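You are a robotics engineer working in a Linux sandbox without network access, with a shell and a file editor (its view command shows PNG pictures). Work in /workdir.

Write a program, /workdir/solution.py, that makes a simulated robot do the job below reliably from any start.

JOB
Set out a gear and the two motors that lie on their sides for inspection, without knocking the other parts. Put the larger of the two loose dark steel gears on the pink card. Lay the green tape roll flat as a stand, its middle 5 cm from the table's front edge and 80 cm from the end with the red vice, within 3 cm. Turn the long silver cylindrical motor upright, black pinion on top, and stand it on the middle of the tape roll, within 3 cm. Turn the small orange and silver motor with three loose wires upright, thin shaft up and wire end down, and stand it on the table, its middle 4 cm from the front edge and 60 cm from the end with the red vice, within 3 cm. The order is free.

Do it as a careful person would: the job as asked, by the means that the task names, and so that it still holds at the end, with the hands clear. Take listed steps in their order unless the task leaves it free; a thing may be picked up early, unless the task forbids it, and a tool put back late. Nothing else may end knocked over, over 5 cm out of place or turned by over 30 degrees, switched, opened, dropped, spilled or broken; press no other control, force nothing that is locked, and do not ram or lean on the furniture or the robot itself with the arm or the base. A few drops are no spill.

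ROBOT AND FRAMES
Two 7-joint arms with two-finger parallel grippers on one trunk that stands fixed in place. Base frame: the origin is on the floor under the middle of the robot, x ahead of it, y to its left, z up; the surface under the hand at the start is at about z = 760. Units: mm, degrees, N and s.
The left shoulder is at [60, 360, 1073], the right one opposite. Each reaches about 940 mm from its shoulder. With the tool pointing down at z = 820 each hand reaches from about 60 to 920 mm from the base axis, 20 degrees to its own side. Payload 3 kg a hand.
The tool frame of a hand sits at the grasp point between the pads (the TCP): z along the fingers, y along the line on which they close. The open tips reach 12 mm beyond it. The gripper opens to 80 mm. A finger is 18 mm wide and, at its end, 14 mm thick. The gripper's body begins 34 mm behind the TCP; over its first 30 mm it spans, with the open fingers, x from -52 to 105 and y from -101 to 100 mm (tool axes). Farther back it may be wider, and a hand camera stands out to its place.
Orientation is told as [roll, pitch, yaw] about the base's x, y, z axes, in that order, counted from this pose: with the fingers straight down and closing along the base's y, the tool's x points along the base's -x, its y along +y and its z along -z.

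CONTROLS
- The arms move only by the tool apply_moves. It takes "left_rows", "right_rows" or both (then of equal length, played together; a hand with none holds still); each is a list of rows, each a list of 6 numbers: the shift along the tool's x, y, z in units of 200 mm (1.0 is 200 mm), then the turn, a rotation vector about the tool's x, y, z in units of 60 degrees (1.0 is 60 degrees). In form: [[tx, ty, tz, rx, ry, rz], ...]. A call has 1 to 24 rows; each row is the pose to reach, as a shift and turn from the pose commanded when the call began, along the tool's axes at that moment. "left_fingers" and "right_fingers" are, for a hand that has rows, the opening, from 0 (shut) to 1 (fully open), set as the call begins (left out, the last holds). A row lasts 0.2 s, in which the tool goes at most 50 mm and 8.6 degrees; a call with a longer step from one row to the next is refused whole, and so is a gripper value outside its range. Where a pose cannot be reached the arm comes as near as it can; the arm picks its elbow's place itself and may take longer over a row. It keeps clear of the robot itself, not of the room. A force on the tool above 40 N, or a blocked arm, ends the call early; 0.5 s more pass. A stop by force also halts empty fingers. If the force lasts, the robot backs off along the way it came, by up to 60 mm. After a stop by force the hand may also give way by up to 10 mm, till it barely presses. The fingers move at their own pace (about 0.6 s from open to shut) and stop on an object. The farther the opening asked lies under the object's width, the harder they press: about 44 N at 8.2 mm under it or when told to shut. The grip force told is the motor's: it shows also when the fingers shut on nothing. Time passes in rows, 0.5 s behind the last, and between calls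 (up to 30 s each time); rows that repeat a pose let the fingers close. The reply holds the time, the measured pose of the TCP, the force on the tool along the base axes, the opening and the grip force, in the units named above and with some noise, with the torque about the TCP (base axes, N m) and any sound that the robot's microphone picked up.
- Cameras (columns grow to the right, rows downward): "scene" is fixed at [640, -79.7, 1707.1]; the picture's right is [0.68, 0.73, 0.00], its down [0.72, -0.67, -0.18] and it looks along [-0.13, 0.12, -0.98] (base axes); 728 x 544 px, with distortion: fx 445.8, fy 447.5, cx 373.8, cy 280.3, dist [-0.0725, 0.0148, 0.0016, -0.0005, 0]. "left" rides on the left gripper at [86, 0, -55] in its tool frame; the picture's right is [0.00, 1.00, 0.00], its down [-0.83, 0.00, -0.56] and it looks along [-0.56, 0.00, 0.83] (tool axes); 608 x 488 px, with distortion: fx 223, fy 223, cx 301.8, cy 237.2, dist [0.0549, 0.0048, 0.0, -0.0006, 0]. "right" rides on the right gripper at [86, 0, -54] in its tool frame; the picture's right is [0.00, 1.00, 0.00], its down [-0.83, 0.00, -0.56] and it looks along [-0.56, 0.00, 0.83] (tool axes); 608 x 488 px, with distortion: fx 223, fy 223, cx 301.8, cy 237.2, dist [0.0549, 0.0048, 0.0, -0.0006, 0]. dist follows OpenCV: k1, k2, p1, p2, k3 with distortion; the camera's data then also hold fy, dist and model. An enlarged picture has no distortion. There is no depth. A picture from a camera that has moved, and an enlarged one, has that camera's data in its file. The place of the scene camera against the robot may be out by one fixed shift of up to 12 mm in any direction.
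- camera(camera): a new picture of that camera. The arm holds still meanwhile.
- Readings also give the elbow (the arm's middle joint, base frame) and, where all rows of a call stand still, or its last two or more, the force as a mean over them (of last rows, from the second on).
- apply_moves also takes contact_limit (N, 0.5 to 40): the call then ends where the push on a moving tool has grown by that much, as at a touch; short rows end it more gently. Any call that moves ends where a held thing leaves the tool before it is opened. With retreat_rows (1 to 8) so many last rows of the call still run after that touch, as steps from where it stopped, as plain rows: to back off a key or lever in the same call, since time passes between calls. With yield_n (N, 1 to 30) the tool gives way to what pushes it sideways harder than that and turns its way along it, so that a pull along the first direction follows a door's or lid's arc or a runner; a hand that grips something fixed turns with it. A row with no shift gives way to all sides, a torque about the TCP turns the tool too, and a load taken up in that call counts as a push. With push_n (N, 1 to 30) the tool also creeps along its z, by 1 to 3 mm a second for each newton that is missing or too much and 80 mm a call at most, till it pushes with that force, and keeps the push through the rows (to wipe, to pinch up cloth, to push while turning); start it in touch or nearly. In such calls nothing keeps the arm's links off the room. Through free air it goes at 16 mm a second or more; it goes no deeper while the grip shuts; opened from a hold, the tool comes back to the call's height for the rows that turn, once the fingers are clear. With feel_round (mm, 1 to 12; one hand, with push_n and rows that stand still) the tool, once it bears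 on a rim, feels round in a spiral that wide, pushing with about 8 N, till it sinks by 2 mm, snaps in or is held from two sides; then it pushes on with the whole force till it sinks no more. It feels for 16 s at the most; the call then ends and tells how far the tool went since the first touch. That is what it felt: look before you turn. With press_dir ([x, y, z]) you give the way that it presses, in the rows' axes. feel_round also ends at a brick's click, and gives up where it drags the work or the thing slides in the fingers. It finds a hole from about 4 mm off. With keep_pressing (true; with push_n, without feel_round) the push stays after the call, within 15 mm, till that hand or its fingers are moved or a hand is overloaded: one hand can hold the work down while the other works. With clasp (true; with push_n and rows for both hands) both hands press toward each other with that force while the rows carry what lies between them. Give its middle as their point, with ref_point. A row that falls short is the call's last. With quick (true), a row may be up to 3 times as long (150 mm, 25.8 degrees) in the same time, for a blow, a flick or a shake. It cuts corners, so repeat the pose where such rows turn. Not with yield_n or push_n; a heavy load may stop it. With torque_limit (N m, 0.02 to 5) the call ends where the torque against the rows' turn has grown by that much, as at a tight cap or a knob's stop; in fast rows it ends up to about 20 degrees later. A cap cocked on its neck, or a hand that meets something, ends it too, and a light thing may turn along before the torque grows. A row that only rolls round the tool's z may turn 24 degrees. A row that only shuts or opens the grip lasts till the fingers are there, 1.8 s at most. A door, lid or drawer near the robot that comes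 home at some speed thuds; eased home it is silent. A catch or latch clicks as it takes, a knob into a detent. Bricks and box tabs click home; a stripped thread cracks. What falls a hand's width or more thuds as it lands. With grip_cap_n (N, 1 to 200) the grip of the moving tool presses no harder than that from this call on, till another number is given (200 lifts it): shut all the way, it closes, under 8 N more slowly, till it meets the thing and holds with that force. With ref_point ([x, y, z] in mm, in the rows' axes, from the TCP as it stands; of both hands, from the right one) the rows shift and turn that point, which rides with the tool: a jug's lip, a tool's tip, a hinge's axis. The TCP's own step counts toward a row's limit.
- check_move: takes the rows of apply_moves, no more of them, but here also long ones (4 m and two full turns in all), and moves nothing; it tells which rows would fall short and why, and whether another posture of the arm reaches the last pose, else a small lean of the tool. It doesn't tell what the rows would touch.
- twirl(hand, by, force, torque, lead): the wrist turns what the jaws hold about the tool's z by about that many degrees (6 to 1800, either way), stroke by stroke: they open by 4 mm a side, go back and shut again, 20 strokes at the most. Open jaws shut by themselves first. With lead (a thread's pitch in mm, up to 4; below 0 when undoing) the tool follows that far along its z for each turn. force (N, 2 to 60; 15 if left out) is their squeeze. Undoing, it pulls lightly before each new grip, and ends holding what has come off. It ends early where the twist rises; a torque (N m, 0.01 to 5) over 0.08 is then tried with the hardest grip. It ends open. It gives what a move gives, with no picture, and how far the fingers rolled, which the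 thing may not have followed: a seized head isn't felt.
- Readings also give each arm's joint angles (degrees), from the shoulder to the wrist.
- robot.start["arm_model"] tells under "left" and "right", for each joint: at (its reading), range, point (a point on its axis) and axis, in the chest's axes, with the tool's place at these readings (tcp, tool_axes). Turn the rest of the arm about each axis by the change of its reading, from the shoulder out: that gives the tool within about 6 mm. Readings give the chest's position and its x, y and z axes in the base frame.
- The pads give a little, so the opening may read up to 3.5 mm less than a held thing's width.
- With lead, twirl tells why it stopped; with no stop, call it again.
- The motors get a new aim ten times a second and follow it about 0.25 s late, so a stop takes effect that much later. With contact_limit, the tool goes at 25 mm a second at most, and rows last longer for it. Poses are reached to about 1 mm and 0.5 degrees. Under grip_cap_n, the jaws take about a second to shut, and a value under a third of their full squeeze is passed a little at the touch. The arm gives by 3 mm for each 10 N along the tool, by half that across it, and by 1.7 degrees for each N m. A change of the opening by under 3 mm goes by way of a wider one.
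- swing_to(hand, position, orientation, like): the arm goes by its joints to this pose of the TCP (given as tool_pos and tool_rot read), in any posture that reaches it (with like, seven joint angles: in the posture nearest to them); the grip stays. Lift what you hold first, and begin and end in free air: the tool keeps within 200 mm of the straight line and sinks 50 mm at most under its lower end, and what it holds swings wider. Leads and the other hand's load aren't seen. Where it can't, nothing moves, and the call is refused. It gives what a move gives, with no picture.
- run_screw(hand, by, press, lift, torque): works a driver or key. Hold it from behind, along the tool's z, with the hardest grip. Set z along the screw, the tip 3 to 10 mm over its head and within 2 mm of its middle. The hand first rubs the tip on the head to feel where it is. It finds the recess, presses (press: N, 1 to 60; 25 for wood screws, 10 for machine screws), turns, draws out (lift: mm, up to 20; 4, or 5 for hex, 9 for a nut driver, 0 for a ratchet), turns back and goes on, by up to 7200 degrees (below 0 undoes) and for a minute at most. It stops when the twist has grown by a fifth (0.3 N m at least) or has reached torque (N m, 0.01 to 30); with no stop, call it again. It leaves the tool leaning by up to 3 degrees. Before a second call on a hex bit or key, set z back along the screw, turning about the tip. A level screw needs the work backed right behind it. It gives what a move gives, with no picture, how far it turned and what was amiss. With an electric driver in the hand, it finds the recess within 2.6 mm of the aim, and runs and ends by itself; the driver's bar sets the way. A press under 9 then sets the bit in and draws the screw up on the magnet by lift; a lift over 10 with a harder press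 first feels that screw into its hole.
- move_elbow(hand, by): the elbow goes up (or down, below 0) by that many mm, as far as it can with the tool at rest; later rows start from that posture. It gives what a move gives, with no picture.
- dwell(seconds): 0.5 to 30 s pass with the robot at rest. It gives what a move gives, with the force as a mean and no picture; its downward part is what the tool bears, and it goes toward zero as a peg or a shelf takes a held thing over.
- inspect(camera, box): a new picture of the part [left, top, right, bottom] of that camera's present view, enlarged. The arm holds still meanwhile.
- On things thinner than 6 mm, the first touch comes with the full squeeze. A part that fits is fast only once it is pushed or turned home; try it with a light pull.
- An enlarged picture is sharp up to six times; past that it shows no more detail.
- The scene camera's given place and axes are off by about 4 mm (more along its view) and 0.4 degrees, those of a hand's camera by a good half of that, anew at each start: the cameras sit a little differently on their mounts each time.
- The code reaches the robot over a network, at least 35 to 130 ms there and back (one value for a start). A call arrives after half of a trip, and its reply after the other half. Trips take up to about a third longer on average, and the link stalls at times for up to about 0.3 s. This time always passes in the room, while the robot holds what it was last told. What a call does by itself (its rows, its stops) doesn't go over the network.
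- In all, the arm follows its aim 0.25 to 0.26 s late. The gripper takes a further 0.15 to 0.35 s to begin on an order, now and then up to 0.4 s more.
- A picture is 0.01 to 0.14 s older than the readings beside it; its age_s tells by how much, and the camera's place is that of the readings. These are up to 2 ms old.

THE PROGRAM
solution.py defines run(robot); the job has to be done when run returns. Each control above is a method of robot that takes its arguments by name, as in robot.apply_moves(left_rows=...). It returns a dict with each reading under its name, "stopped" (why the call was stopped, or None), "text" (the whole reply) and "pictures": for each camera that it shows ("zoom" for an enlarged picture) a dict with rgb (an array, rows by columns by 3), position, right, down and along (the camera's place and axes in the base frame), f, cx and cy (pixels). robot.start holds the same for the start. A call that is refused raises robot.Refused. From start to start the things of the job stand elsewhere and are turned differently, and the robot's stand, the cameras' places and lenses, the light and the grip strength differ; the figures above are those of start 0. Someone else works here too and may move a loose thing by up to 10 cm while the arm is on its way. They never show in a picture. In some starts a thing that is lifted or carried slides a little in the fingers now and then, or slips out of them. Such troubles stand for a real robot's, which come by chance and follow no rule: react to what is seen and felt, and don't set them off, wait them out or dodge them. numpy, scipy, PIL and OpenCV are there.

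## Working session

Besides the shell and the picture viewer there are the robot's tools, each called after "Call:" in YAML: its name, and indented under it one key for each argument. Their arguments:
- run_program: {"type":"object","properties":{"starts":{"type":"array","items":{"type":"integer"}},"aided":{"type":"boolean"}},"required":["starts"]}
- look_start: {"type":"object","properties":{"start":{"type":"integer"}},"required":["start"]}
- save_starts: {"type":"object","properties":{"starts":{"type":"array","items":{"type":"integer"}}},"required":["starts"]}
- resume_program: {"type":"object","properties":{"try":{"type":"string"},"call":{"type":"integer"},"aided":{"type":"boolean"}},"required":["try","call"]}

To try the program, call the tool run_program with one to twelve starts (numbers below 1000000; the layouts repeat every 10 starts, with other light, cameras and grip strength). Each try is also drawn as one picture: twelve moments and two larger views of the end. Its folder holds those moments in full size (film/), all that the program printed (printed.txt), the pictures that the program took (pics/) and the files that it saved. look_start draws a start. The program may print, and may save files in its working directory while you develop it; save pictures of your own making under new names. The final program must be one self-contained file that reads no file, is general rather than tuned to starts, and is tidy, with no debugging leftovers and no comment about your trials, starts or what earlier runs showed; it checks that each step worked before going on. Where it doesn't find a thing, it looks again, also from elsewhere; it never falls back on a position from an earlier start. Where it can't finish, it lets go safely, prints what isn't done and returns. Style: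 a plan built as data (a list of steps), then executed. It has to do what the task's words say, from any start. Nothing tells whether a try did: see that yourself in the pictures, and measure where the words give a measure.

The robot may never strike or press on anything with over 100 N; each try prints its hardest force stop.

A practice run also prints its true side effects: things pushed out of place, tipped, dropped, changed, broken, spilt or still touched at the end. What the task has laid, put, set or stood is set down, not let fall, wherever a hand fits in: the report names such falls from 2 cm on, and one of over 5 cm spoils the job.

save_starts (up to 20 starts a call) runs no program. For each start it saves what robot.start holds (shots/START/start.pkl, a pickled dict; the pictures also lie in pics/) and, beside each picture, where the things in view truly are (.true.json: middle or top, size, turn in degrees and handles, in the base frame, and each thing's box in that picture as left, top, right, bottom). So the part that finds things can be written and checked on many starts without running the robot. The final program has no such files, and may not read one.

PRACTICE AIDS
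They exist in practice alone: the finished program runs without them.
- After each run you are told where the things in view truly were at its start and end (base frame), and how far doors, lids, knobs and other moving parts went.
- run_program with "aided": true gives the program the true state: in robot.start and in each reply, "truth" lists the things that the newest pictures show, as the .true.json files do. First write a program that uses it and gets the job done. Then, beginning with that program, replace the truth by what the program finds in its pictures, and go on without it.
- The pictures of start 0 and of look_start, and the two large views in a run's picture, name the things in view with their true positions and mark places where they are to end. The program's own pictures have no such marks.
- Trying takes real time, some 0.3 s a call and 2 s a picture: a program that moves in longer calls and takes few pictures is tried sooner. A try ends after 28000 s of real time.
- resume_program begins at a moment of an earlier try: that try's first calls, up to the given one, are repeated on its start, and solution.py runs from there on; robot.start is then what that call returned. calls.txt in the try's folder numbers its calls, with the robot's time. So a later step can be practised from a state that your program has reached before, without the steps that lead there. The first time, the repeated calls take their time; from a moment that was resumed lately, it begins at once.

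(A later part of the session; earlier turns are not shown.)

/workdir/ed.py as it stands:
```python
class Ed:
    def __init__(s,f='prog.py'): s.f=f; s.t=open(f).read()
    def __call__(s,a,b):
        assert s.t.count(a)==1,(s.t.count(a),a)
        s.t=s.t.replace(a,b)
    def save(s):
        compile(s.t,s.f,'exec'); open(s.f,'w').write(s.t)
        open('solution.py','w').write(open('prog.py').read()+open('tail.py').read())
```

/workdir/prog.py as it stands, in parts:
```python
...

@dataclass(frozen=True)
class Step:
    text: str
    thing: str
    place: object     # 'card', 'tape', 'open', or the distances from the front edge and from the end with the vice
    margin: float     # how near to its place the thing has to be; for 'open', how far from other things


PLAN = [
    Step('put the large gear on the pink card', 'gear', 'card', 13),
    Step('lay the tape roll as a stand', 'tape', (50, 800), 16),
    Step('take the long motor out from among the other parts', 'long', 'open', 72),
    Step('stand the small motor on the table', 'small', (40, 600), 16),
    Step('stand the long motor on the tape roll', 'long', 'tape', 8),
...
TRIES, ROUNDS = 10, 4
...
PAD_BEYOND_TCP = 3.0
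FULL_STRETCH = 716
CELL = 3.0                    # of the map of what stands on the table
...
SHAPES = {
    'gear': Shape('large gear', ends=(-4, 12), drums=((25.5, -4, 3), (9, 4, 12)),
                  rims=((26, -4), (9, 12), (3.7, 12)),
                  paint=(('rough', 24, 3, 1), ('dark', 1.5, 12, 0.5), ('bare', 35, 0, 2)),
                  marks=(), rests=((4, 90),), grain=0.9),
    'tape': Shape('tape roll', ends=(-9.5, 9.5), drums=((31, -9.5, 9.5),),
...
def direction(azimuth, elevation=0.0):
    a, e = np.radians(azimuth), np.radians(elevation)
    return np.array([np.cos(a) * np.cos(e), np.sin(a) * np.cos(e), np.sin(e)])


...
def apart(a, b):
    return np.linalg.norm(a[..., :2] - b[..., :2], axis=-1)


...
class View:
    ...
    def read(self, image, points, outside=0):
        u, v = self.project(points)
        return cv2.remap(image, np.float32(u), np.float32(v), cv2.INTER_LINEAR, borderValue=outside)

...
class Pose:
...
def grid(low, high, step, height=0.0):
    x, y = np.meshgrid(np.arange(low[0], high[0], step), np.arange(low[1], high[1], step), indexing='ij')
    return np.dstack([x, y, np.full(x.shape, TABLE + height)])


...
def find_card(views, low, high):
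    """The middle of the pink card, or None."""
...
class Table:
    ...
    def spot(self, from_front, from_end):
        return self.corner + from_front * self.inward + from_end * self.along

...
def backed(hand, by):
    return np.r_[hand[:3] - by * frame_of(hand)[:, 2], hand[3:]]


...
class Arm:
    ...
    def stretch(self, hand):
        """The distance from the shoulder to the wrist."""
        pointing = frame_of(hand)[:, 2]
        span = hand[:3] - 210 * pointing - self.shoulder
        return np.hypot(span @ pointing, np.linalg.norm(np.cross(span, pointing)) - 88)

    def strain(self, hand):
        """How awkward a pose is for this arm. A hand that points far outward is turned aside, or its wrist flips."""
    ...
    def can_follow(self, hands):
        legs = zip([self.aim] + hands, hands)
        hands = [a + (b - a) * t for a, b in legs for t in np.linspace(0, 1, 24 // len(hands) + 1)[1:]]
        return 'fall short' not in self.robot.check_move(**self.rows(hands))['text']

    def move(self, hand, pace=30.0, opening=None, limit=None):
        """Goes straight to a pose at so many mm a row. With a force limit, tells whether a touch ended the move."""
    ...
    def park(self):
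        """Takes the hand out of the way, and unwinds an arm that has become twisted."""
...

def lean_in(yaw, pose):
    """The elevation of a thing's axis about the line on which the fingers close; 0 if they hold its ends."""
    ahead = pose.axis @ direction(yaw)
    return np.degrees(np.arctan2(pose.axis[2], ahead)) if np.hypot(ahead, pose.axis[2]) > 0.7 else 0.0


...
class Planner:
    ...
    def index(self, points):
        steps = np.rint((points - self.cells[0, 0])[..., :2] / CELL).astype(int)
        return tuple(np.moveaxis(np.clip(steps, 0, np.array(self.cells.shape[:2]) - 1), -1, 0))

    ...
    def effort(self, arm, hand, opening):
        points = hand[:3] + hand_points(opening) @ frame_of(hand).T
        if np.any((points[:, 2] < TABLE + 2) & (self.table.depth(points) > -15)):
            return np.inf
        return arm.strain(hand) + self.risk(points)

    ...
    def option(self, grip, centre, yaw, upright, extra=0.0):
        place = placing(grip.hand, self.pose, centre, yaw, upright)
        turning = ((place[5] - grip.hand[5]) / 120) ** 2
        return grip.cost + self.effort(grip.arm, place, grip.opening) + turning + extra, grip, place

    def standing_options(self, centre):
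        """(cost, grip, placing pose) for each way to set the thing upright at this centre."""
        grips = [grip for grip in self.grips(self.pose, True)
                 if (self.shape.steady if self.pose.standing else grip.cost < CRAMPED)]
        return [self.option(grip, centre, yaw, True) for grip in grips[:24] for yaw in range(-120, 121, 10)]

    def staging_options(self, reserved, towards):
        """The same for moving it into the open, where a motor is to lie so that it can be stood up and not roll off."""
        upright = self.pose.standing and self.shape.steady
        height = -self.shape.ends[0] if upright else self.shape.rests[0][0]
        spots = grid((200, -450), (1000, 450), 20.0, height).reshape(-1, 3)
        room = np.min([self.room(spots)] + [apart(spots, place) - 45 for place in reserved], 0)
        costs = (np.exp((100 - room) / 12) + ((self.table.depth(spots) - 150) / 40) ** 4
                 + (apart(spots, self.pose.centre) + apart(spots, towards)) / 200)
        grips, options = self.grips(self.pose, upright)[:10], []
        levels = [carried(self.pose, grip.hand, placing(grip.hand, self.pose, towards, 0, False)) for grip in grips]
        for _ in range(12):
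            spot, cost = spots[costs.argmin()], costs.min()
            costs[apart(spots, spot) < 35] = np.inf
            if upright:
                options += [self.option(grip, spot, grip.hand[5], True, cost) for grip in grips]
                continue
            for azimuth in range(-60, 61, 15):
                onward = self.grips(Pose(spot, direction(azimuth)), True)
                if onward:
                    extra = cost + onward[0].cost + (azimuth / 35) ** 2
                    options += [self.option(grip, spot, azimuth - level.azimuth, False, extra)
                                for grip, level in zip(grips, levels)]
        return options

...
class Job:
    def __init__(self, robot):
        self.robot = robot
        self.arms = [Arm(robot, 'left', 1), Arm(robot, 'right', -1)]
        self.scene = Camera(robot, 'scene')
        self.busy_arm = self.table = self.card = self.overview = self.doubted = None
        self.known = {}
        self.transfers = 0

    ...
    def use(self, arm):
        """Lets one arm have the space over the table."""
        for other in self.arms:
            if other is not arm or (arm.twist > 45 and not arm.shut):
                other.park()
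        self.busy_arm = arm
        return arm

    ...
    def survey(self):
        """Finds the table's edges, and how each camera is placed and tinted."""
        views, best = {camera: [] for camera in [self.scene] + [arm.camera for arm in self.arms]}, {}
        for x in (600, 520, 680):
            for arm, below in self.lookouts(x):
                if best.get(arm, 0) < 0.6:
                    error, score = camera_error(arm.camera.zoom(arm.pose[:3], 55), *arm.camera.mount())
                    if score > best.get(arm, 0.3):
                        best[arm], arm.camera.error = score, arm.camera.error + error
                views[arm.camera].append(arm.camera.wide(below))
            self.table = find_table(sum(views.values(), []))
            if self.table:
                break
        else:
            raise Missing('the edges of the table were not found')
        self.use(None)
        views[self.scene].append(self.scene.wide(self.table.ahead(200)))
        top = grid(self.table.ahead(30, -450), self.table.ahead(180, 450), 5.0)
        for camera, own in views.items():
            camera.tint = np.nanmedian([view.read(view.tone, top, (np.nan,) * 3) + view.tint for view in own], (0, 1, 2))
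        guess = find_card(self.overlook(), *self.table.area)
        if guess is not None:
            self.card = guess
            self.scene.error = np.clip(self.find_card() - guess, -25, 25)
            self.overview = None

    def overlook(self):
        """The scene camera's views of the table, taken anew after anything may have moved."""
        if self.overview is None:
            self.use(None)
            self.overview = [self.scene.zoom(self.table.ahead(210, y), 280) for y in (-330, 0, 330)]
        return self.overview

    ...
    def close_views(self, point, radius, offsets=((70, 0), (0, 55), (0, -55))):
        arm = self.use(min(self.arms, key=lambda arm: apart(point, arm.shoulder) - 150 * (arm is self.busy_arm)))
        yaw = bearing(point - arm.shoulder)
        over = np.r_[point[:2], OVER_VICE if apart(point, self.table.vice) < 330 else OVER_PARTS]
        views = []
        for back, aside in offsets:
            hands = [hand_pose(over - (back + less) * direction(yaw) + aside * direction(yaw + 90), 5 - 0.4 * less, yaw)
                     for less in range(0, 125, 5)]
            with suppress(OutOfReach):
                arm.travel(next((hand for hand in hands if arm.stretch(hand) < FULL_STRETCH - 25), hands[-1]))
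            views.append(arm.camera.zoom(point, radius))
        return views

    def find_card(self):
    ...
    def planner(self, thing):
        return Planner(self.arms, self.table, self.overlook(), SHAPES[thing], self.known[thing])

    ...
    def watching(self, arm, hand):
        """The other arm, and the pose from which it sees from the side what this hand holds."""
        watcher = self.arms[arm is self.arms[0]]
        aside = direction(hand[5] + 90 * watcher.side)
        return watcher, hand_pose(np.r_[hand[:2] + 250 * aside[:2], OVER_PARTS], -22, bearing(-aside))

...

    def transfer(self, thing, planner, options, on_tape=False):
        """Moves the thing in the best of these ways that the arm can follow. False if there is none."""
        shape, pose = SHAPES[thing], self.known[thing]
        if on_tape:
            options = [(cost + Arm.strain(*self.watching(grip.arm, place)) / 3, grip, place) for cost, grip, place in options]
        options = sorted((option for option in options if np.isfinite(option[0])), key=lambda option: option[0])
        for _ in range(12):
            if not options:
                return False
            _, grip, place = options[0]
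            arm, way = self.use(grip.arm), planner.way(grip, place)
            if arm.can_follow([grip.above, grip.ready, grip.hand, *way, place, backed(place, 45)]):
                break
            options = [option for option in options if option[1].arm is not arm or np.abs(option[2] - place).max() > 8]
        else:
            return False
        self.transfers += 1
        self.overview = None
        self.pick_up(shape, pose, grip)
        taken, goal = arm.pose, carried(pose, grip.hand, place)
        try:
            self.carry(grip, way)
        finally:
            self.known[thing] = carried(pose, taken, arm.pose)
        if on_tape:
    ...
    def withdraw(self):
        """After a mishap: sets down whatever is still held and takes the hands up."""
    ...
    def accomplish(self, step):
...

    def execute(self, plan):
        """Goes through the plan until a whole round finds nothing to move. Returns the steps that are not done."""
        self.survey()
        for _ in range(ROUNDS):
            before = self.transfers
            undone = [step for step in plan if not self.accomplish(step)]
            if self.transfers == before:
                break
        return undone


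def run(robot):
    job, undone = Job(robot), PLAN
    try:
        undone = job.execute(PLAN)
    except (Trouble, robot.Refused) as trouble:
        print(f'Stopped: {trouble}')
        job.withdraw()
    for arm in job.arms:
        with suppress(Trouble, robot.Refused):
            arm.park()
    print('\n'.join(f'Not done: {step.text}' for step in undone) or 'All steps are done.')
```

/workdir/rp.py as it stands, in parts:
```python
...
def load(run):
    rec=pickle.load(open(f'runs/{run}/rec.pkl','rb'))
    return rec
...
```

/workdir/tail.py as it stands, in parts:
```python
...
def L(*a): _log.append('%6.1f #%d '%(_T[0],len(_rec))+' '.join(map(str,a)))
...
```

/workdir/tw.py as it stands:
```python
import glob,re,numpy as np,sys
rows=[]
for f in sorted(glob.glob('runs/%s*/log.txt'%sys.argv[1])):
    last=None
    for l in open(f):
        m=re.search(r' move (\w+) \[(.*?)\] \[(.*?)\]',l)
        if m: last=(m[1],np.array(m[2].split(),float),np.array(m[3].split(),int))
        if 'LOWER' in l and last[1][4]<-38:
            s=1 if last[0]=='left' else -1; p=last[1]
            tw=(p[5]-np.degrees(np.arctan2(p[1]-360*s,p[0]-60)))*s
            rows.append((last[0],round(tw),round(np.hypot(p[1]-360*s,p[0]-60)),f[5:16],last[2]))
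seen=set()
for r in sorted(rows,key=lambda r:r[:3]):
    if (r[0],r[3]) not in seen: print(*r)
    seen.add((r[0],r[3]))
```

Call:
run_program:
  starts: [50,51,52,54,57,59]

```text
start 50: the program ran to its end; ended at 491 s after 349 calls; force stops 0; side effects: none; picture: runs/014_start50/film.png
truly, at the start (base frame, mm): large spur gear middle [751.0, 267.0, 768.0], turned -169.0 degrees; index card middle [770.0, 70.0, 760.0], turned -90.0 degrees; insulating tape middle [659.0, -13.0, 769.0], turned -86.0 degrees; table front strip top [630.0, -250.0, 760.0], turned -90.0 degrees; brushed motor middle [824.0, -131.0, 779.0], turned 91.0 degrees; brushless motor middle [855.0, -68.0, 775.0], turned 177.0 degrees; vice jaw middle [500.0, 540.0, 830.0], slid to 0.0 (shut 0.0, open 80.0); vice screw bar middle [425.0, 540.0, 806.0], turned to 0.0 degrees (shut 0.0, open 200.0); hollow-ended pulley middle [838.0, -251.0, 790.0], turned to 0.0 degrees (shut 0.0, open 360.0); five-way motor plug middle [812.0, -266.0, 764.0], turned -13.0 degrees; motor lead middle [817.0, -294.0, 766.0]; pinion middle [843.0, -329.0, 790.0], turned to -0.0 degrees (shut 0.0, open 360.0); ferrite-lead round stepper motor middle [840.0, -251.0, 770.0], turned -91.0 degrees; brass-pinion round stepper motor middle [842.0, -327.0, 771.0], turned -146.0 degrees; motor lead middle [871.0, -245.0, 771.0]; end-stop lead middle [897.0, -337.0, 782.0]
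truly, at the end (base frame, mm): large spur gear middle [770.0, 71.0, 768.0], turned -154.0 degrees; index card middle [770.0, 70.0, 760.0], turned -90.0 degrees; insulating tape middle [558.0, -168.0, 769.0], turned -92.0 degrees; table front strip top [630.0, -250.0, 760.0], turned -90.0 degrees; brushed motor middle [558.0, -168.0, 804.0], turned 51.0 degrees; brushless motor middle [549.0, 34.0, 764.0], turned 131.0 degrees; vice jaw middle [500.0, 540.0, 830.0], slid to 0.0 (shut 0.0, open 80.0); vice screw bar middle [425.0, 540.0, 806.0], turned to 0.0 degrees (shut 0.0, open 200.0); pinion middle [558.0, -168.0, 841.0], turned to -0.0 degrees (shut 0.0, open 360.0); pinion middle [843.0, -329.0, 790.0], turned to -0.0 degrees (shut 0.0, open 360.0); brass-pinion round stepper motor middle [842.0, -327.0, 771.0], turned -146.0 degrees; motor lead middle [817.0, -294.0, 766.0]; five-way motor plug middle [812.0, -266.0, 764.0], turned -13.0 degrees; pinion middle [892.0, -341.0, 784.0], turned to -0.0 degrees (shut 0.0, open 360.0); hollow-ended pulley middle [838.0, -251.0, 790.0], turned to 0.0 degrees (shut 0.0, open 360.0); end-stop block middle [904.0, -396.0, 773.0], turned -90.0 degrees
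truly, parts that move: vice jaw slides from 0 (shut) to 80 (open) mm: 0 at the start, 0 to 0 on the way, 0 at the end; vice screw bar turns from 0 (shut) to 200 (open) degrees: 0 at the start, 0 to 0 on the way, 0 at the end; hollow-ended pulley turns from 0 (shut) to 360 (open) degrees: 0 at the start, 0 to 0 on the way, 0 at the end; pinion turns from 0 (shut) to 360 (open) degrees: -0 at the start, -0 to -0 on the way, -0 at the end; tester power key slides from 0 (shut) to 2 (open) mm: -0 at the start, -0 to -0 on the way, -0 at the end; motor bell turns from 0 (shut) to 360 (open) degrees: 0.1 at the start, 0.1 to 2.3 on the way, 1.9 at the end; pinion turns from 0 (shut) to 360 (open) degrees: -0 at the start, -0 to -0 on the way, -0 at the end; pinion turns from 0 (shut) to 360 (open) degrees: -0 at the start, -0 to -0 on the way, -0 at the end
lay the tape roll as a stand: the tape roll is not seen where it was
All steps are done.

start 51: the program ran to its end; ended at 463 s after 346 calls; force stops 0; side effects: none; picture: runs/014_start51/film.png
truly, at the start (base frame, mm): large spur gear middle [600.0, 176.0, 768.0], turned -127.0 degrees; index card middle [772.0, 59.0, 760.0], turned 100.0 degrees; insulating tape middle [664.0, -253.0, 769.0], turned -85.0 degrees; table front strip top [630.0, -250.0, 760.0], turned -90.0 degrees; brushed motor middle [824.0, -131.0, 779.0], turned 91.0 degrees; brushless motor middle [855.0, -68.0, 775.0], turned 177.0 degrees; five-way motor plug middle [812.0, -266.0, 764.0], turned -13.0 degrees; hollow-ended pulley middle [838.0, -251.0, 790.0], turned to 0.0 degrees (shut 0.0, open 360.0); motor lead middle [817.0, -294.0, 766.0]; ferrite-lead round stepper motor middle [840.0, -251.0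, 770.0], turned -91.0 degrees; pinion middle [843.0, -329.0, 790.0], turned to -0.0 degrees (shut 0.0, open 360.0); phase wire middle [817.0, -70.0, 767.0]; vice jaw middle [500.0, 540.0, 830.0], slid to 0.0 (shut 0.0, open 80.0); phase wire middle [817.0, -65.0, 766.0]; brass-pinion round stepper motor middle [842.0, -328.0, 771.0], turned -146.0 degrees; phase wire middle [817.0, -60.0, 765.0]
truly, at the end (base frame, mm): large spur gear middle [773.0, 60.0, 768.0], turned -102.0 degrees; index card middle [772.0, 59.0, 760.0], turned 100.0 degrees; insulating tape middle [558.0, -171.0, 769.0], turned -80.0 degrees; table front strip top [630.0, -250.0, 760.0], turned -90.0 degrees; brushed motor middle [558.0, -172.0, 804.0], turned 42.0 degrees; brushless motor middle [546.0, 28.0, 764.0], turned 121.0 degrees; vice jaw middle [500.0, 540.0, 830.0], slid to 0.0 (shut 0.0, open 80.0); vice screw bar middle [425.0, 540.0, 806.0], turned to 0.0 degrees (shut 0.0, open 200.0); pinion middle [558.0, -172.0, 841.0], turned to 0.0 degrees (shut 0.0, open 360.0); pinion middle [843.0, -329.0, 790.0], turned to -0.0 degrees (shut 0.0, open 360.0); brass-pinion round stepper motor middle [842.0, -328.0, 771.0], turned -146.0 degrees; motor lead middle [817.0, -294.0, 766.0]; five-way motor plug middle [812.0, -266.0, 764.0], turned -13.0 degrees; pinion middle [892.0, -341.0, 784.0], turned to -0.0 degrees (shut 0.0, open 360.0); hollow-ended pulley middle [838.0, -251.0, 790.0], turned to 0.0 degrees (shut 0.0, open 360.0); end-stop block middle [904.0, -396.0, 773.0], turned -90.0 degrees
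truly, parts that move: hollow-ended pulley turns from 0 (shut) to 360 (open) degrees: 0 at the start, 0 to 0 on the way, 0 at the end; pinion turns from 0 (shut) to 360 (open) degrees: -0 at the start, -0 to -0 on the way, 0 at the end; vice jaw slides from 0 (shut) to 80 (open) mm: 0 at the start, 0 to 0 on the way, 0 at the end; pinion turns from 0 (shut) to 360 (open) degrees: -0 at the start, -0 to -0 on the way, -0 at the end; vice screw bar turns from 0 (shut) to 200 (open) degrees: 0 at the start, 0 to 0 on the way, 0 at the end; tester power key slides from 0 (shut) to 2 (open) mm: -0 at the start, -0 to -0 on the way, -0 at the end; pinion turns from 0 (shut) to 360 (open) degrees: -0 at the start, -0 to -0 on the way, -0 at the end; motor bell turns from 0 (shut) to 360 (open) degrees: 0.1 at the start, 0.1 to 1.3 on the way, 0.3 at the end
stand the long motor on the tape roll: the load slipped in the fingers
All steps are done.

start 52: the program ran to its end; ended at 510 s after 382 calls; force stops 0; side effects: none; picture: runs/014_start52/film.png
truly, at the start (base frame, mm): large spur gear middle [557.0, 165.0, 768.0], turned -47.0 degrees; index card middle [778.0, 70.0, 760.0], turned -85.0 degrees; insulating tape middle [666.0, -231.0, 769.0], turned -173.0 degrees; table front strip top [630.0, -200.0, 760.0], turned -90.0 degrees; brushed motor middle [824.0, -81.0, 779.0], turned 91.0 degrees; brushless motor middle [855.0, -18.0, 775.0], turned 177.0 degrees; rubber stamp middle [820.0, 230.0, 794.0], turned -90.0 degrees; vice jaw middle [500.0, 590.0, 830.0], slid to 0.0 (shut 0.0, open 80.0); vice screw bar middle [425.0, 590.0, 806.0], turned to 0.0 degrees (shut 0.0, open 200.0); five-way motor plug middle [812.0, -216.0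, 764.0], turned -13.0 degrees; motor lead middle [817.0, -244.0, 766.0]; hollow-ended pulley middle [838.0, -201.0, 790.0], turned to 0.0 degrees (shut 0.0, open 360.0)
truly, at the end (base frame, mm): large spur gear middle [778.0, 69.0, 768.0], turned -52.0 degrees; index card middle [778.0, 70.0, 760.0], turned -85.0 degrees; insulating tape middle [558.0, -122.0, 769.0], turned -168.0 degrees; table front strip top [630.0, -200.0, 760.0], turned -90.0 degrees; brushed motor middle [560.0, -120.0, 804.0], turned 50.0 degrees; brushless motor middle [549.0, 78.0, 764.0], turned 136.0 degrees; vice jaw middle [500.0, 590.0, 830.0], slid to 0.0 (shut 0.0, open 80.0); vice screw bar middle [425.0, 590.0, 806.0], turned to 0.0 degrees (shut 0.0, open 200.0); tester speed dial middle [845.0, -710.0, 821.0], turned to 0.0 degrees (shut 0.0, open 120.0); pinion middle [843.0, -279.0, 790.0], turned to -0.0 degrees (shut 0.0, open 360.0); pinion middle [560.0, -120.0, 841.0], turned to 0.0 degrees (shut 0.0, open 360.0); brass-pinion round stepper motor middle [842.0, -278.0, 771.0], turned -146.0 degrees; rubber stamp middle [820.0, 230.0, 794.0], turned -90.0 degrees; motor lead middle [817.0, -244.0, 766.0]
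truly, parts that move: vice jaw slides from 0 (shut) to 80 (open) mm: 0 at the start, 0 to 0 on the way, 0 at the end; vice screw bar turns from 0 (shut) to 200 (open) degrees: 0 at the start, 0 to 0 on the way, 0 at the end; hollow-ended pulley turns from 0 (shut) to 360 (open) degrees: 0 at the start, 0 to 0 on the way, 0 at the end; tester power key slides from 0 (shut) to 2 (open) mm: -0 at the start, -0 to -0 on the way, -0 at the end; tester run key slides from 0 (shut) to 2 (open) mm: -0 at the start, -0 to -0 on the way, -0 at the end; tester speed dial turns from 0 (shut) to 120 (open) degrees: 0 at the start, 0 to 0 on the way, 0 at the end; pinion turns from 0 (shut) to 360 (open) degrees: -0 at the start, -0 to -0 on the way, 0 at the end; tester ohm key slides from 0 (shut) to 2 (open) mm: -0 at the start, -0 to -0 on the way, -0 at the end
put the large gear on the pink card: stopped in row 4 (left hand): the held thing left the tool; the commanded pose is now the measured one
lay the tape roll as a stand: the load slipped in the fingers
All steps are done.

start 54: the program ran to its end; ended at 449 s after 335 calls; force stops 0; side effects: none; picture: runs/014_start54/film.png
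truly, at the start (base frame, mm): large spur gear middle [522.0, 368.0, 768.0], turned 137.0 degrees; index card middle [670.0, 120.0, 760.0], turned -90.0 degrees; insulating tape middle [505.0, -301.0, 769.0], turned 98.0 degrees; table front strip top [530.0, -200.0, 760.0], turned -90.0 degrees; brushed motor middle [724.0, -81.0, 779.0], turned 91.0 degrees; brushless motor middle [755.0, -18.0, 775.0], turned 177.0 degrees; rubber stamp middle [720.0, 230.0, 794.0], turned -90.0 degrees; hollow-ended pulley middle [738.0, -201.0, 790.0], turned to 0.0 degrees (shut 0.0, open 360.0); five-way motor plug middle [712.0, -216.0, 764.0], turned -13.0 degrees; motor lead middle [717.0, -244.0, 766.0]; pinion middle [743.0, -279.0, 790.0], turned to -0.0 degrees (shut 0.0, open 360.0); parts scale tare button middle [834.0, 345.0, 779.0], slid to -0.0 (shut 0.0, open 2.0); ferrite-lead round stepper motor middle [740.0, -201.0, 770.0], turned -91.0 degrees; brass-pinion round stepper motor middle [742.0, -278.0, 771.0], turned -146.0 degrees; motor lead middle [771.0, -195.0, 771.0]; pinion middle [803.0, -218.0, 787.0], turned to -0.0 degrees (shut 0.0, open 360.0)
truly, at the end (base frame, mm): large spur gear middle [671.0, 119.0, 768.0], turned 97.0 degrees; index card middle [670.0, 120.0, 760.0], turned -90.0 degrees; insulating tape middle [459.0, -122.0, 769.0], turned 113.0 degrees; table front strip top [530.0, -200.0, 760.0], turned -90.0 degrees; brushed motor middle [458.0, -120.0, 804.0], turned 50.0 degrees; brushless motor middle [448.0, 78.0, 764.0], turned 123.0 degrees; vice jaw middle [400.0, 590.0, 830.0], slid to 0.0 (shut 0.0, open 80.0); tester power key middle [714.0, -700.0, 814.0], slid to -0.0 (shut 0.0, open 2.0); tester run key middle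 [714.0, -731.0, 814.0], slid to -0.0 (shut 0.0, open 2.0); end-stop block middle [804.0, -346.0, 773.0], turned -90.0 degrees; brass-pinion round stepper motor middle [742.0, -278.0, 771.0], turned -146.0 degrees; tester ohm key middle [714.0, -762.0, 814.0], slid to -0.0 (shut 0.0, open 2.0); parts scale tare button middle [834.0, 345.0, 779.0], slid to -0.0 (shut 0.0, open 2.0); tester direction knob middle [745.0, -758.0, 821.0], turned to 0.0 degrees (shut 0.0, open 60.0); vice screw bar middle [325.0, 590.0, 806.0], turned to 0.0 degrees (shut 0.0, open 200.0); end-stop lead middle [797.0, -287.0, 782.0]
truly, parts that move: hollow-ended pulley turns from 0 (shut) to 360 (open) degrees: 0 at the start, 0 to 0 on the way, 0 at the end; pinion turns from 0 (shut) to 360 (open) degrees: -0 at the start, -0 to -0 on the way, -0 at the end; parts scale tare button slides from 0 (shut) to 2 (open) mm: -0 at the start, -0 to -0 on the way, -0 at the end; pinion turns from 0 (shut) to 360 (open) degrees: -0 at the start, -0 to -0 on the way, -0 at the end; tester power key slides from 0 (shut) to 2 (open) mm: -0 at the start, -0 to -0 on the way, -0 at the end; tester speed dial turns from 0 (shut) to 120 (open) degrees: 0 at the start, 0 to 0 on the way, 0 at the end; pinion turns from 0 (shut) to 360 (open) degrees: -0 at the start, -0 to -0 on the way, -0 at the end; tester run key slides from 0 (shut) to 2 (open) mm: -0 at the start, -0 to -0 on the way, -0 at the end
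All steps are done.

start 57: the program ran to its end; ended at 477 s after 354 calls; force stops 0; side effects: none; picture: runs/014_start57/film.png
truly, at the start (base frame, mm): large spur gear middle [464.0, 53.0, 768.0], turned 90.0 degrees; index card middle [670.0, 70.0, 760.0], turned -90.0 degrees; insulating tape middle [473.0, -269.0, 769.0], turned 29.0 degrees; table front strip top [530.0, -250.0, 760.0], turned -90.0 degrees; brushed motor middle [724.0, -131.0, 779.0], turned 91.0 degrees; brushless motor middle [755.0, -68.0, 775.0], turned 177.0 degrees; rubber stamp middle [720.0, 180.0, 794.0], turned -90.0 degrees; pinion middle [743.0, -329.0, 790.0], turned to -0.0 degrees (shut 0.0, open 360.0); motor lead middle [717.0, -294.0, 766.0]; five-way motor plug middle [712.0, -266.0, 764.0], turned -13.0 degrees; brass-pinion round stepper motor middle [742.0, -327.0, 771.0], turned -146.0 degrees; hollow-ended pulley middle [738.0, -251.0, 790.0], turned to 0.0 degrees (shut 0.0, open 360.0); ferrite-lead round stepper motor middle [740.0, -251.0, 770.0], turned -91.0 degrees; pinion middle [792.0, -341.0, 784.0], turned to -0.0 degrees (shut 0.0, open 360.0); end-stop lead middle [797.0, -337.0, 782.0]; black-faced round stepper motor middle [791.0, -338.0, 768.0], turned -160.0 degrees
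truly, at the end (base frame, mm): large spur gear middle [672.0, 74.0, 768.0], turned 80.0 degrees; index card middle [670.0, 70.0, 760.0], turned -90.0 degrees; insulating tape middle [454.0, -171.0, 769.0], turned 29.0 degrees; table front strip top [530.0, -250.0, 760.0], turned -90.0 degrees; brushed motor middle [455.0, -172.0, 804.0], turned 41.0 degrees; brushless motor middle [442.0, 27.0, 764.0], turned 74.0 degrees; vice jaw middle [400.0, 540.0, 830.0], slid to 0.0 (shut 0.0, open 80.0); pinion middle [743.0, -329.0, 790.0], turned to -0.0 degrees (shut 0.0, open 360.0); brass-pinion round stepper motor middle [742.0, -327.0, 771.0], turned -146.0 degrees; pinion middle [792.0, -341.0, 784.0], turned to -0.0 degrees (shut 0.0, open 360.0); end-stop block middle [804.0, -396.0, 773.0], turned -90.0 degrees; motor lead middle [717.0, -294.0, 766.0]; end-stop lead middle [797.0, -337.0, 782.0]; black-faced round stepper motor middle [791.0, -338.0, 768.0], turned -160.0 degrees; thick guide rod middle [827.0, -409.0, 765.0], turned -91.0 degrees; hollow-ended pulley middle [738.0, -251.0, 790.0], turned to 0.0 degrees (shut 0.0, open 360.0)
truly, parts that move: pinion turns from 0 (shut) to 360 (open) degrees: -0 at the start, -0 to -0 on the way, -0 at the end; hollow-ended pulley turns from 0 (shut) to 360 (open) degrees: 0 at the start, 0 to 0 on the way, 0 at the end; pinion turns from 0 (shut) to 360 (open) degrees: -0 at the start, -0 to -0 on the way, -0 at the end; motor bell turns from 0 (shut) to 360 (open) degrees: 0.1 at the start, -0.2 to 1.3 on the way, -0.2 at the end; large flanged pulley turns from 0 (shut) to 360 (open) degrees: 0 at the start, 0 to 0 on the way, 0 at the end; parts scale tare button slides from 0 (shut) to 2 (open) mm: -0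 at the start, -0 to -0 on the way, -0 at the end; vice jaw slides from 0 (shut) to 80 (open) mm: 0 at the start, 0 to 0 on the way, 0 at the end; vice screw bar turns from 0 (shut) to 200 (open) degrees: 0 at the start, 0 to 0 on the way, 0 at the end
put the large gear on the pink card: the large gear is not seen where it was
All steps are done.

start 59: the program ran to its end; ended at 459 s after 317 calls; force stops 0; side effects: none; picture: runs/014_start59/film.png
truly, at the start (base frame, mm): large spur gear middle [565.0, 91.0, 768.0], turned 41.0 degrees; index card middle [670.0, 170.0, 760.0], turned -90.0 degrees; insulating tape middle [607.0, -75.0, 769.0], turned -69.0 degrees; table front strip top [530.0, -150.0, 760.0], turned -90.0 degrees; brushed motor middle [724.0, -31.0, 779.0], turned 91.0 degrees; brushless motor middle [755.0, 32.0, 775.0], turned 177.0 degrees; hollow-ended pulley middle [738.0, -151.0, 790.0], turned to 0.0 degrees (shut 0.0, open 360.0); pinion middle [743.0, -229.0, 790.0], turned to -0.0 degrees (shut 0.0, open 360.0); five-way motor plug middle [712.0, -166.0, 764.0], turned -13.0 degrees; motor lead middle [717.0, -194.0, 766.0]; ferrite-lead round stepper motor middle [740.0, -151.0, 770.0], turned -91.0 degrees; brass-pinion round stepper motor middle [742.0, -228.0, 771.0], turned -146.0 degrees; motor lead middle [771.0, -145.0, 771.0]; pinion middle [803.0, -168.0, 787.0], turned to -0.0 degrees (shut 0.0, open 360.0); pinion middle [792.0, -241.0, 784.0], turned to -0.0 degrees (shut 0.0, open 360.0); end-stop lead middle [797.0, -237.0, 782.0]
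truly, at the end (base frame, mm): large spur gear middle [669.0, 169.0, 768.0], turned 76.0 degrees; index card middle [670.0, 170.0, 760.0], turned -90.0 degrees; insulating tape middle [457.0, -73.0, 769.0], turned -54.0 degrees; table front strip top [530.0, -150.0, 760.0], turned -90.0 degrees; brushed motor middle [456.0, -73.0, 804.0], turned 60.0 degrees; brushless motor middle [446.0, 126.0, 764.0], turned 132.0 degrees; tester power key middle [714.0, -650.0, 814.0], slid to -0.0 (shut 0.0, open 2.0); tester speed dial middle [745.0, -660.0, 821.0], turned to 0.0 degrees (shut 0.0, open 120.0); tester run key middle [714.0, -681.0, 814.0], slid to -0.0 (shut 0.0, open 2.0); vice jaw middle [400.0, 640.0, 830.0], slid to 0.0 (shut 0.0, open 80.0); tester ohm key middle [714.0, -712.0, 814.0], slid to -0.0 (shut 0.0, open 2.0); tester direction knob middle [745.0, -708.0, 821.0], turned to 0.0 degrees (shut 0.0, open 60.0); rubber stamp middle [720.0, 280.0, 794.0], turned -90.0 degrees; stepper tester middle [750.0, -630.0, 786.0], turned -90.0 degrees; parts scale tare button middle [834.0, 395.0, 779.0], slid to -0.0 (shut 0.0, open 2.0); pinion middle [743.0, -229.0, 790.0], turned to -0.0 degrees (shut 0.0, open 360.0)
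truly, parts that move: hollow-ended pulley turns from 0 (shut) to 360 (open) degrees: 0 at the start, 0 to 0 on the way, 0 at the end; pinion turns from 0 (shut) to 360 (open) degrees: -0 at the start, -0 to -0 on the way, -0 at the end; pinion turns from 0 (shut) to 360 (open) degrees: -0 at the start, -0 to -0 on the way, -0 at the end; pinion turns from 0 (shut) to 360 (open) degrees: -0 at the start, -0 to -0 on the way, -0 at the end; motor bell turns from 0 (shut) to 360 (open) degrees: 0.1 at the start, 0.1 to 1.6 on the way, 1 at the end; large flanged pulley turns from 0 (shut) to 360 (open) degrees: 0 at the start, 0 to 0 on the way, 0 at the end; brass gear turns from 0 (shut) to 360 (open) degrees: 0 at the start, 0 to 0 on the way, 0 at the end; parts scale tare button slides from 0 (shut) to 2 (open) mm: -0 at the start, -0 to -0 on the way, -0 at the end
All steps are done.
```

```bash
cd /workdir; python tw.py 014; cat > an.py <<'E'
import glob,sys,re,numpy as np
from rp import load
for d in sorted(glob.glob('runs/%s*'%sys.argv[1])):
    rec=load(d[5:]); out=[]; mx=0
    for i,(n,k,o) in enumerate(rec):
        if 'left_ft_force' not in o: continue
        for h in('left','right'):
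            f=np.array(o[h+'_ft_force']); mx=max(mx,np.linalg.norm(f))
            if np.linalg.norm(f)>8 and n=='apply_moves' and h+'_rows' in k: out.append('#%d %s F%s z%.0f'%(i+1,h[0],f.round(),o[h+'_tool_pos'][2]))
        m=re.search(r'(sound|heard|microphone)[^\n]*',o.get('text',''),re.I)
        if m: out.append('#%d %s'%(i+1,m[0][:50]))
    log=open(d+'/log.txt').read()
    seats=re.findall(r'INHAND \[(.*?)\] .* s ([\d.]+) expected \[(.*?)\]',log)
    print(d[5:],'maxF %.0f'%mx,'checks',log.count('CHECK'),'short',log.count('TROUBLE move the'),'inhand',' '.join('%s:%s'%(np.round(np.array(a.split(),float)-np.array(c.split(),float)).astype(int),b) for a,b,c in seats),'|',' ; '.join(out)[:400])
E
python an.py 014
```

```text
left 65 588 014_start51 [101  62 -56 124  -4  14  98]
left 66 478 014_start54 [115  55 -58 144   1   8  98]
left 71 451 014_start59 [114  55 -58 146   6  12  99]
left 71 563 014_start52 [ 98  58 -55 127  -2  19  99]
left 74 586 014_start50 [103  66 -58 120   2  26 101]
right 61 533 014_start51 [ 96  57 -59 138   7   6  85]
right 61 535 014_start50 [ 96  57 -59 137   7   7  86]
right 65 545 014_start57 [114  56 -56 132  -7  11 100]
right 65 555 014_start52 [ 95  54 -58 132  -7  14  98]
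right 66 489 014_start59 [115  52 -61 144  -5  10 100]
right 71 465 014_start54 [115  53 -62 146   2  14 100]
014_start50 maxF 3 checks 0 short 0 inhand [ 0  0 -4]:0.57 [ 1 -1 -2]:0.51 [ 1 -1 -1]:0.64 | 
014_start51 maxF 3 checks 0 short 0 inhand [-2 -1 -2]:0.64 [ 0  0 -2]:0.49 [ 0  0 -4]:0.66 | 
014_start52 maxF 4 checks 0 short 0 inhand [ 1  1 -1]:0.57 [ 1 -1 -2]:0.52 [ 0  0 -2]:0.63 | 
014_start54 maxF 4 checks 0 short 0 inhand [ 0  0 -2]:0.60 [0 0 1]:0.50 [0 0 1]:0.65 | 
014_start57 maxF 3 checks 0 short 0 inhand [ 2 -1 -2]:0.61 [ 0 -1  2]:0.55 [ 1 -1  0]:0.68 | 
014_start59 maxF 3 checks 0 short 0 inhand [-1 -1 -1]:0.56 [ 1  0 -1]:0.51 [ 1 -1 -2]:0.69 | 
```

View /workdir/runs/014_start52/film.png

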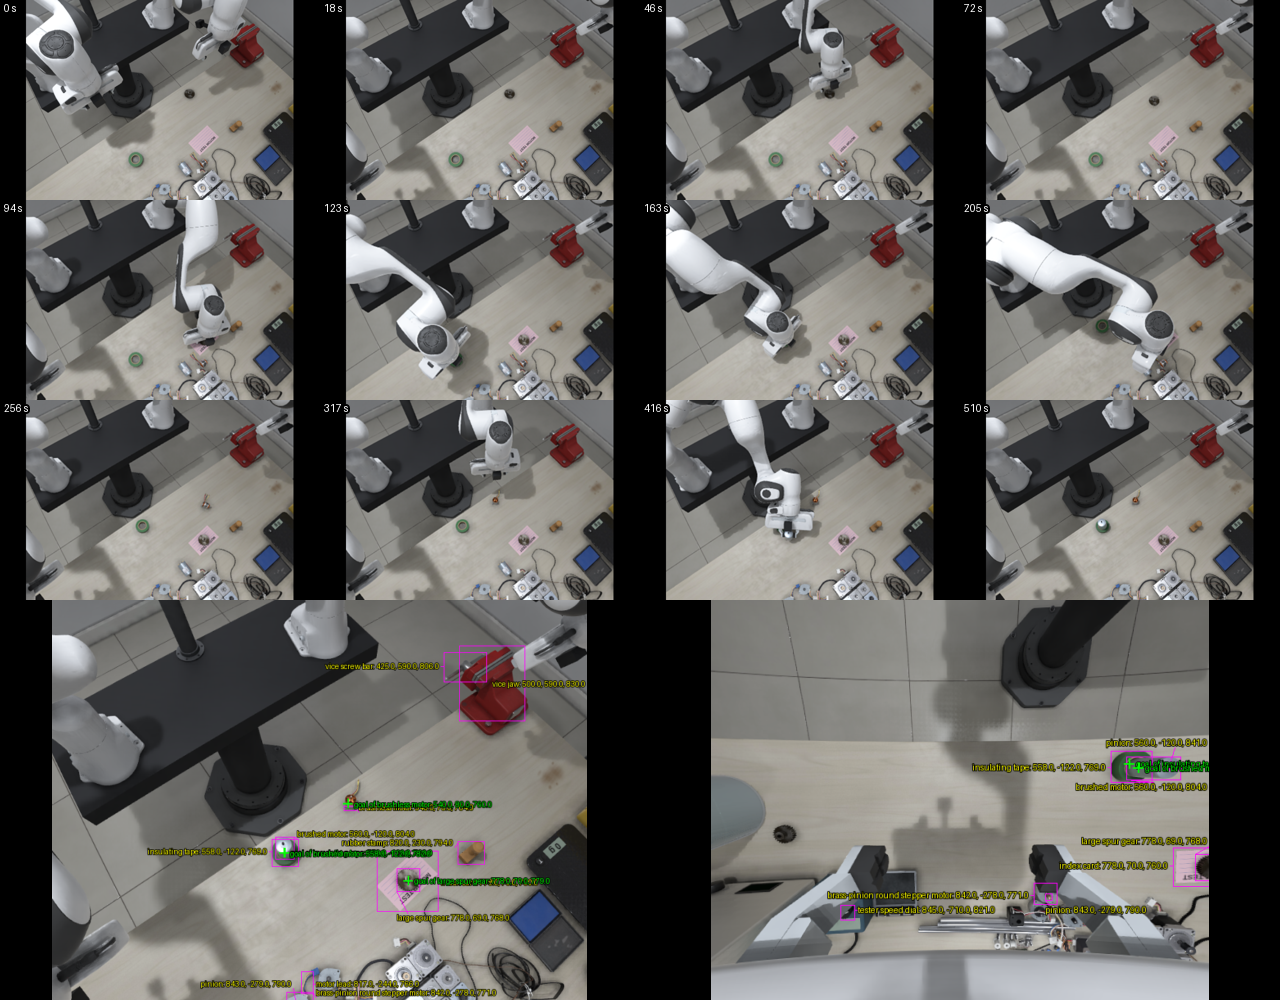

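```bash
cd /workdir; cat > t13.py <<'E'
import pickle,cv2,numpy as np,sys
from prog import *
import prog
from rp import load
rec=load('014_start50')
def dec(o):
    o=dict(o); o['pictures']={c:dict(p,rgb=cv2.imdecode(p['rgb'],1)) for c,p in o['pictures'].items()}; return o
class R: start=dec(rec[0][2])
job=Job(R); T=Table(np.array([500.,630,760]),np.array([1.,0,0]),np.array([0,-1.,0]),np.array([500,540,780.]))
class P(Planner):
    def __init__(s,arms,table,shape,pose):
        s.arms,s.table,s.shape,s.pose=arms,table,shape,pose
        s.cells=grid((200,-720),(1100,720),CELL,10); s.rooms=np.full(s.cells.shape[:2],200.)
for name,y,xs in(('long',-130,(824,860,900)),('long',0,(824,870)),('small',-50,(855,890,920)),('small',40,(855,890,930))):
    sh=SHAPES[name]
    for x in xs:
        row=[]
        for az in range(-180,180,20):
            pl=P(job.arms,T,sh,Pose(np.array([x,y,760+sh.rests[0][0]]),direction(az)))
            o=[c for c,g,p in pl.staging_options([T.spot(50,800),T.spot(40,600)],T.spot(50,700)) if np.isfinite(c)]
            row.append('%3.0f'%min(o) if o else '  -')
        print(name,x,y,' '.join(row))
print('           ',' '.join('%3d'%a for a in range(-180,180,20)))
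E
time python t13.py
```

```text
long 824 -130   9   9   9   9  10  11   7   5   4   4   4   4   5   6   8  13  11  10
long 860 -130  11  10  10  11  14   -   -   8   6   5   5   6   7  10   -   -  14  12
long 900 -130  13  13  13   -   -   -   -   -   -   8   8   8   -   -   -   -   -   -
long 824 0  11  11  10  11  13   9   7   6   6   6   6   6   7   9  14  12  11  11
long 870 0   -   -   -   -   -   -   -   -   -   -   -   -   -   -   -   -   -   -
small 855 -50  12  11  11  12   9   8   8   8   8   7   7   7   8   9   8   9   9  12
small 890 -50   -   -   -   -   -   -   -   -   -   -   -   -   -   -   -   -   -   -
small 920 -50   -   -   -   -   -   -   -   -   -   -   -   -   -   -   -   -   -   -
small 855 40  13  15  10   9   9   9   8   7   6   7   8   8   7   8   9  13  12  12
small 890 40   -   -   -   -   -   -   -   -   -   -   -   -   -   -   -   -   -   -
small 930 40   -   -   -   -   -   -   -   -   -   -   -   -   -   -   -   -   -   -
            -180 -160 -140 -120 -100 -80 -60 -40 -20   0  20  40  60  80 100 120 140 160
real	0m11.613s
user	0m11.693s
sys	0m0.079s
```

```bash
cd /workdir; cat > mv.py <<'E'
import glob,re,numpy as np,sys
for f in sorted(glob.glob('runs/%s*/log.txt'%sys.argv[1])):
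    last={}; pend=None
    for l in open(f):
        m=re.search(r'MEASURE (\w+) \w+ \[(.*?)\] az (-?\d+) el (-?\d+) s ([\d.]+)',l)
        if m and float(m[5])>.45:
            p=np.array(m[2].split(),float)[:2]
            if pend==m[1]:
                if np.linalg.norm(p-last[m[1]])>8: print(f[5:16],m[1],last[m[1]].round(),(p-last[m[1]]).round(),m[3])
                pend=None
            last[m[1]]=p
        m=re.search(r'TROUBLE advance the (\w+) \w+ is no',l)
        if m: pend=m[1]
E
python mv.py 01
```

```text
010_start20 large [751. 267.] [71. 62.] -4
010_start25 large [458. 147.] [-24. -61.] -1
011_start31 tape [ 664. -254.] [10. 72.] 116
011_start32 large [556. 165.] [17. 98.] 10
011_start36 small [748.  25.] [-212.  245.] 16
012_start35 large [457. 147.] [ -4. -65.] 2
012_start37 tape [ 472. -269.] [  5. -96.] -13
012_start37 long [559. -46.] [38. 49.] 153
013_start30 long [ 636. -329.] [-114.  -21.] 76
013_start31 tape [ 664. -253.] [14. 96.] -2
014_start50 tape [659. -14.] [-72.  20.] -2
014_start57 large [464.  53.] [ -2. -71.] 13
```

```bash
cd /workdir; python - <<'E'
from ed import Ed
r=Ed()
r('''def lean_in(yaw, pose):''','''@dataclass
class Option:
    cost: float
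    grip: Grip
    place: np.ndarray     # the pose of the hand as it sets the thing down


def lean_in(yaw, pose):''')
r("        return grip.cost + self.effort(grip.arm, place, grip.opening) + turning + extra, grip, place",
  "        return Option(grip.cost + self.effort(grip.arm, place, grip.opening) + turning + extra, grip, place)")
r('''"""(cost, grip, placing pose) for each way to set the thing upright at this centre."""''','''"""Ways to set the thing upright at this centre."""''')
r('''"""The same for moving it into the open, where a motor is to lie so that it can be stood up and not roll off."""''',
  '''"""Ways to move it into the open, where a motor is to lie so that it can be stood up and cannot roll off."""''')
a=r.t.index("    def transfer("); b=r.t.index("        self.transfers += 1")
r.t=r.t[:a]+'''    def choose(self, planner, options):
        """The grip, way and placing pose of the best option that the arm can follow, or None."""
        options = sorted((option for option in options if np.isfinite(option.cost)), key=lambda option: option.cost)
        for _ in range(16):
            if not options:
                break
            grip, place = options[0].grip, options[0].place
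            arm, approach, way = self.use(grip.arm), [grip.above, grip.ready, grip.hand], planner.way(grip, place)
            if arm.can_follow([*approach, *way, place, backed(place, 45)]):
                return grip, way, place
            if arm.can_follow(approach):
                options = [other for other in options if other.grip.arm is not arm or abs(other.place - place).max() > 8]
            else:
                options = [other for other in options if other.grip is not grip]
        return None

    def transfer(self, thing, planner, options, on_tape=False):
        """Moves the thing by one of these options. False if none will do."""
        if on_tape:
            for option in options:
                watcher, lookout = self.watching(option.grip.arm, option.place)
                option.cost += watcher.strain(lookout) / 3
        choice = self.choose(planner, options)
        if choice is None:
            return False
        grip, way, place = choice
        shape, pose, arm = SHAPES[thing], self.known[thing], grip.arm
'''+r.t[b:]
r("FULL_STRETCH = 716","FULL_STRETCH = 730            # from an arm's shoulder to its wrist")
r("arm.stretch(hand) < FULL_STRETCH - 25","arm.stretch(hand) < FULL_STRETCH - 40")
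r('''        guess = find_card(self.overlook(), *self.table.area)
        if guess is not None:
            self.card = guess
            self.scene.error = np.clip(self.find_card() - guess, -25, 25)
            self.overview = None
''','''        self.card = from_afar = find_card(self.overlook(), *self.table.area)
        with suppress(Missing):
            if from_afar is not None and apart(self.find_card(), from_afar) < 28:
                self.scene.error, self.overview = self.card - from_afar, None
''')
a=r.t.index("    def execute(")
r.t=r.t[:a]+'''    def execute(self, plan):
        """Goes through the plan until a whole round finds nothing to move."""
        self.survey()
        for _ in range(ROUNDS):
            before = self.transfers
            for step in plan:
                self.done[step] = False
                self.done[step] = self.accomplish(step)
            if self.transfers == before:
                break


def run(robot):
    job = Job(robot)
    try:
        job.execute(PLAN)
    except Exception as error:
        print(f'Stopped early: {error!r}')
        job.withdraw()
    for arm in job.arms:
        with suppress(Trouble, robot.Refused):
            arm.park()
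    print('\\n'.join(f'Not done: {step.text}' for step in PLAN if not job.done.get(step)) or 'All steps are done.')
'''
r('''                self.done[step] = False
''','')
r('''        self.known = {}
''','''        self.known, self.done = {}, {}
''')
r.save()
t=open('tail.py').read()
if '_exec' not in t:
    t=t.replace("def run(robot):\n","_exec=Job.execute\ndef _ex(s,p):\n    try: _exec(s,p)\n    except Exception: L('CRASH',_tb.format_exc()); raise\nJob.execute=_ex\ndef run(robot):\n")
    open('tail.py','w').write(t); r.save()
E
awk 'length>120' prog.py | wc -l; python -m pyflakes prog.py 2>&1 | head -3
```

```text
12
python3.13: No module named pyflakes
```

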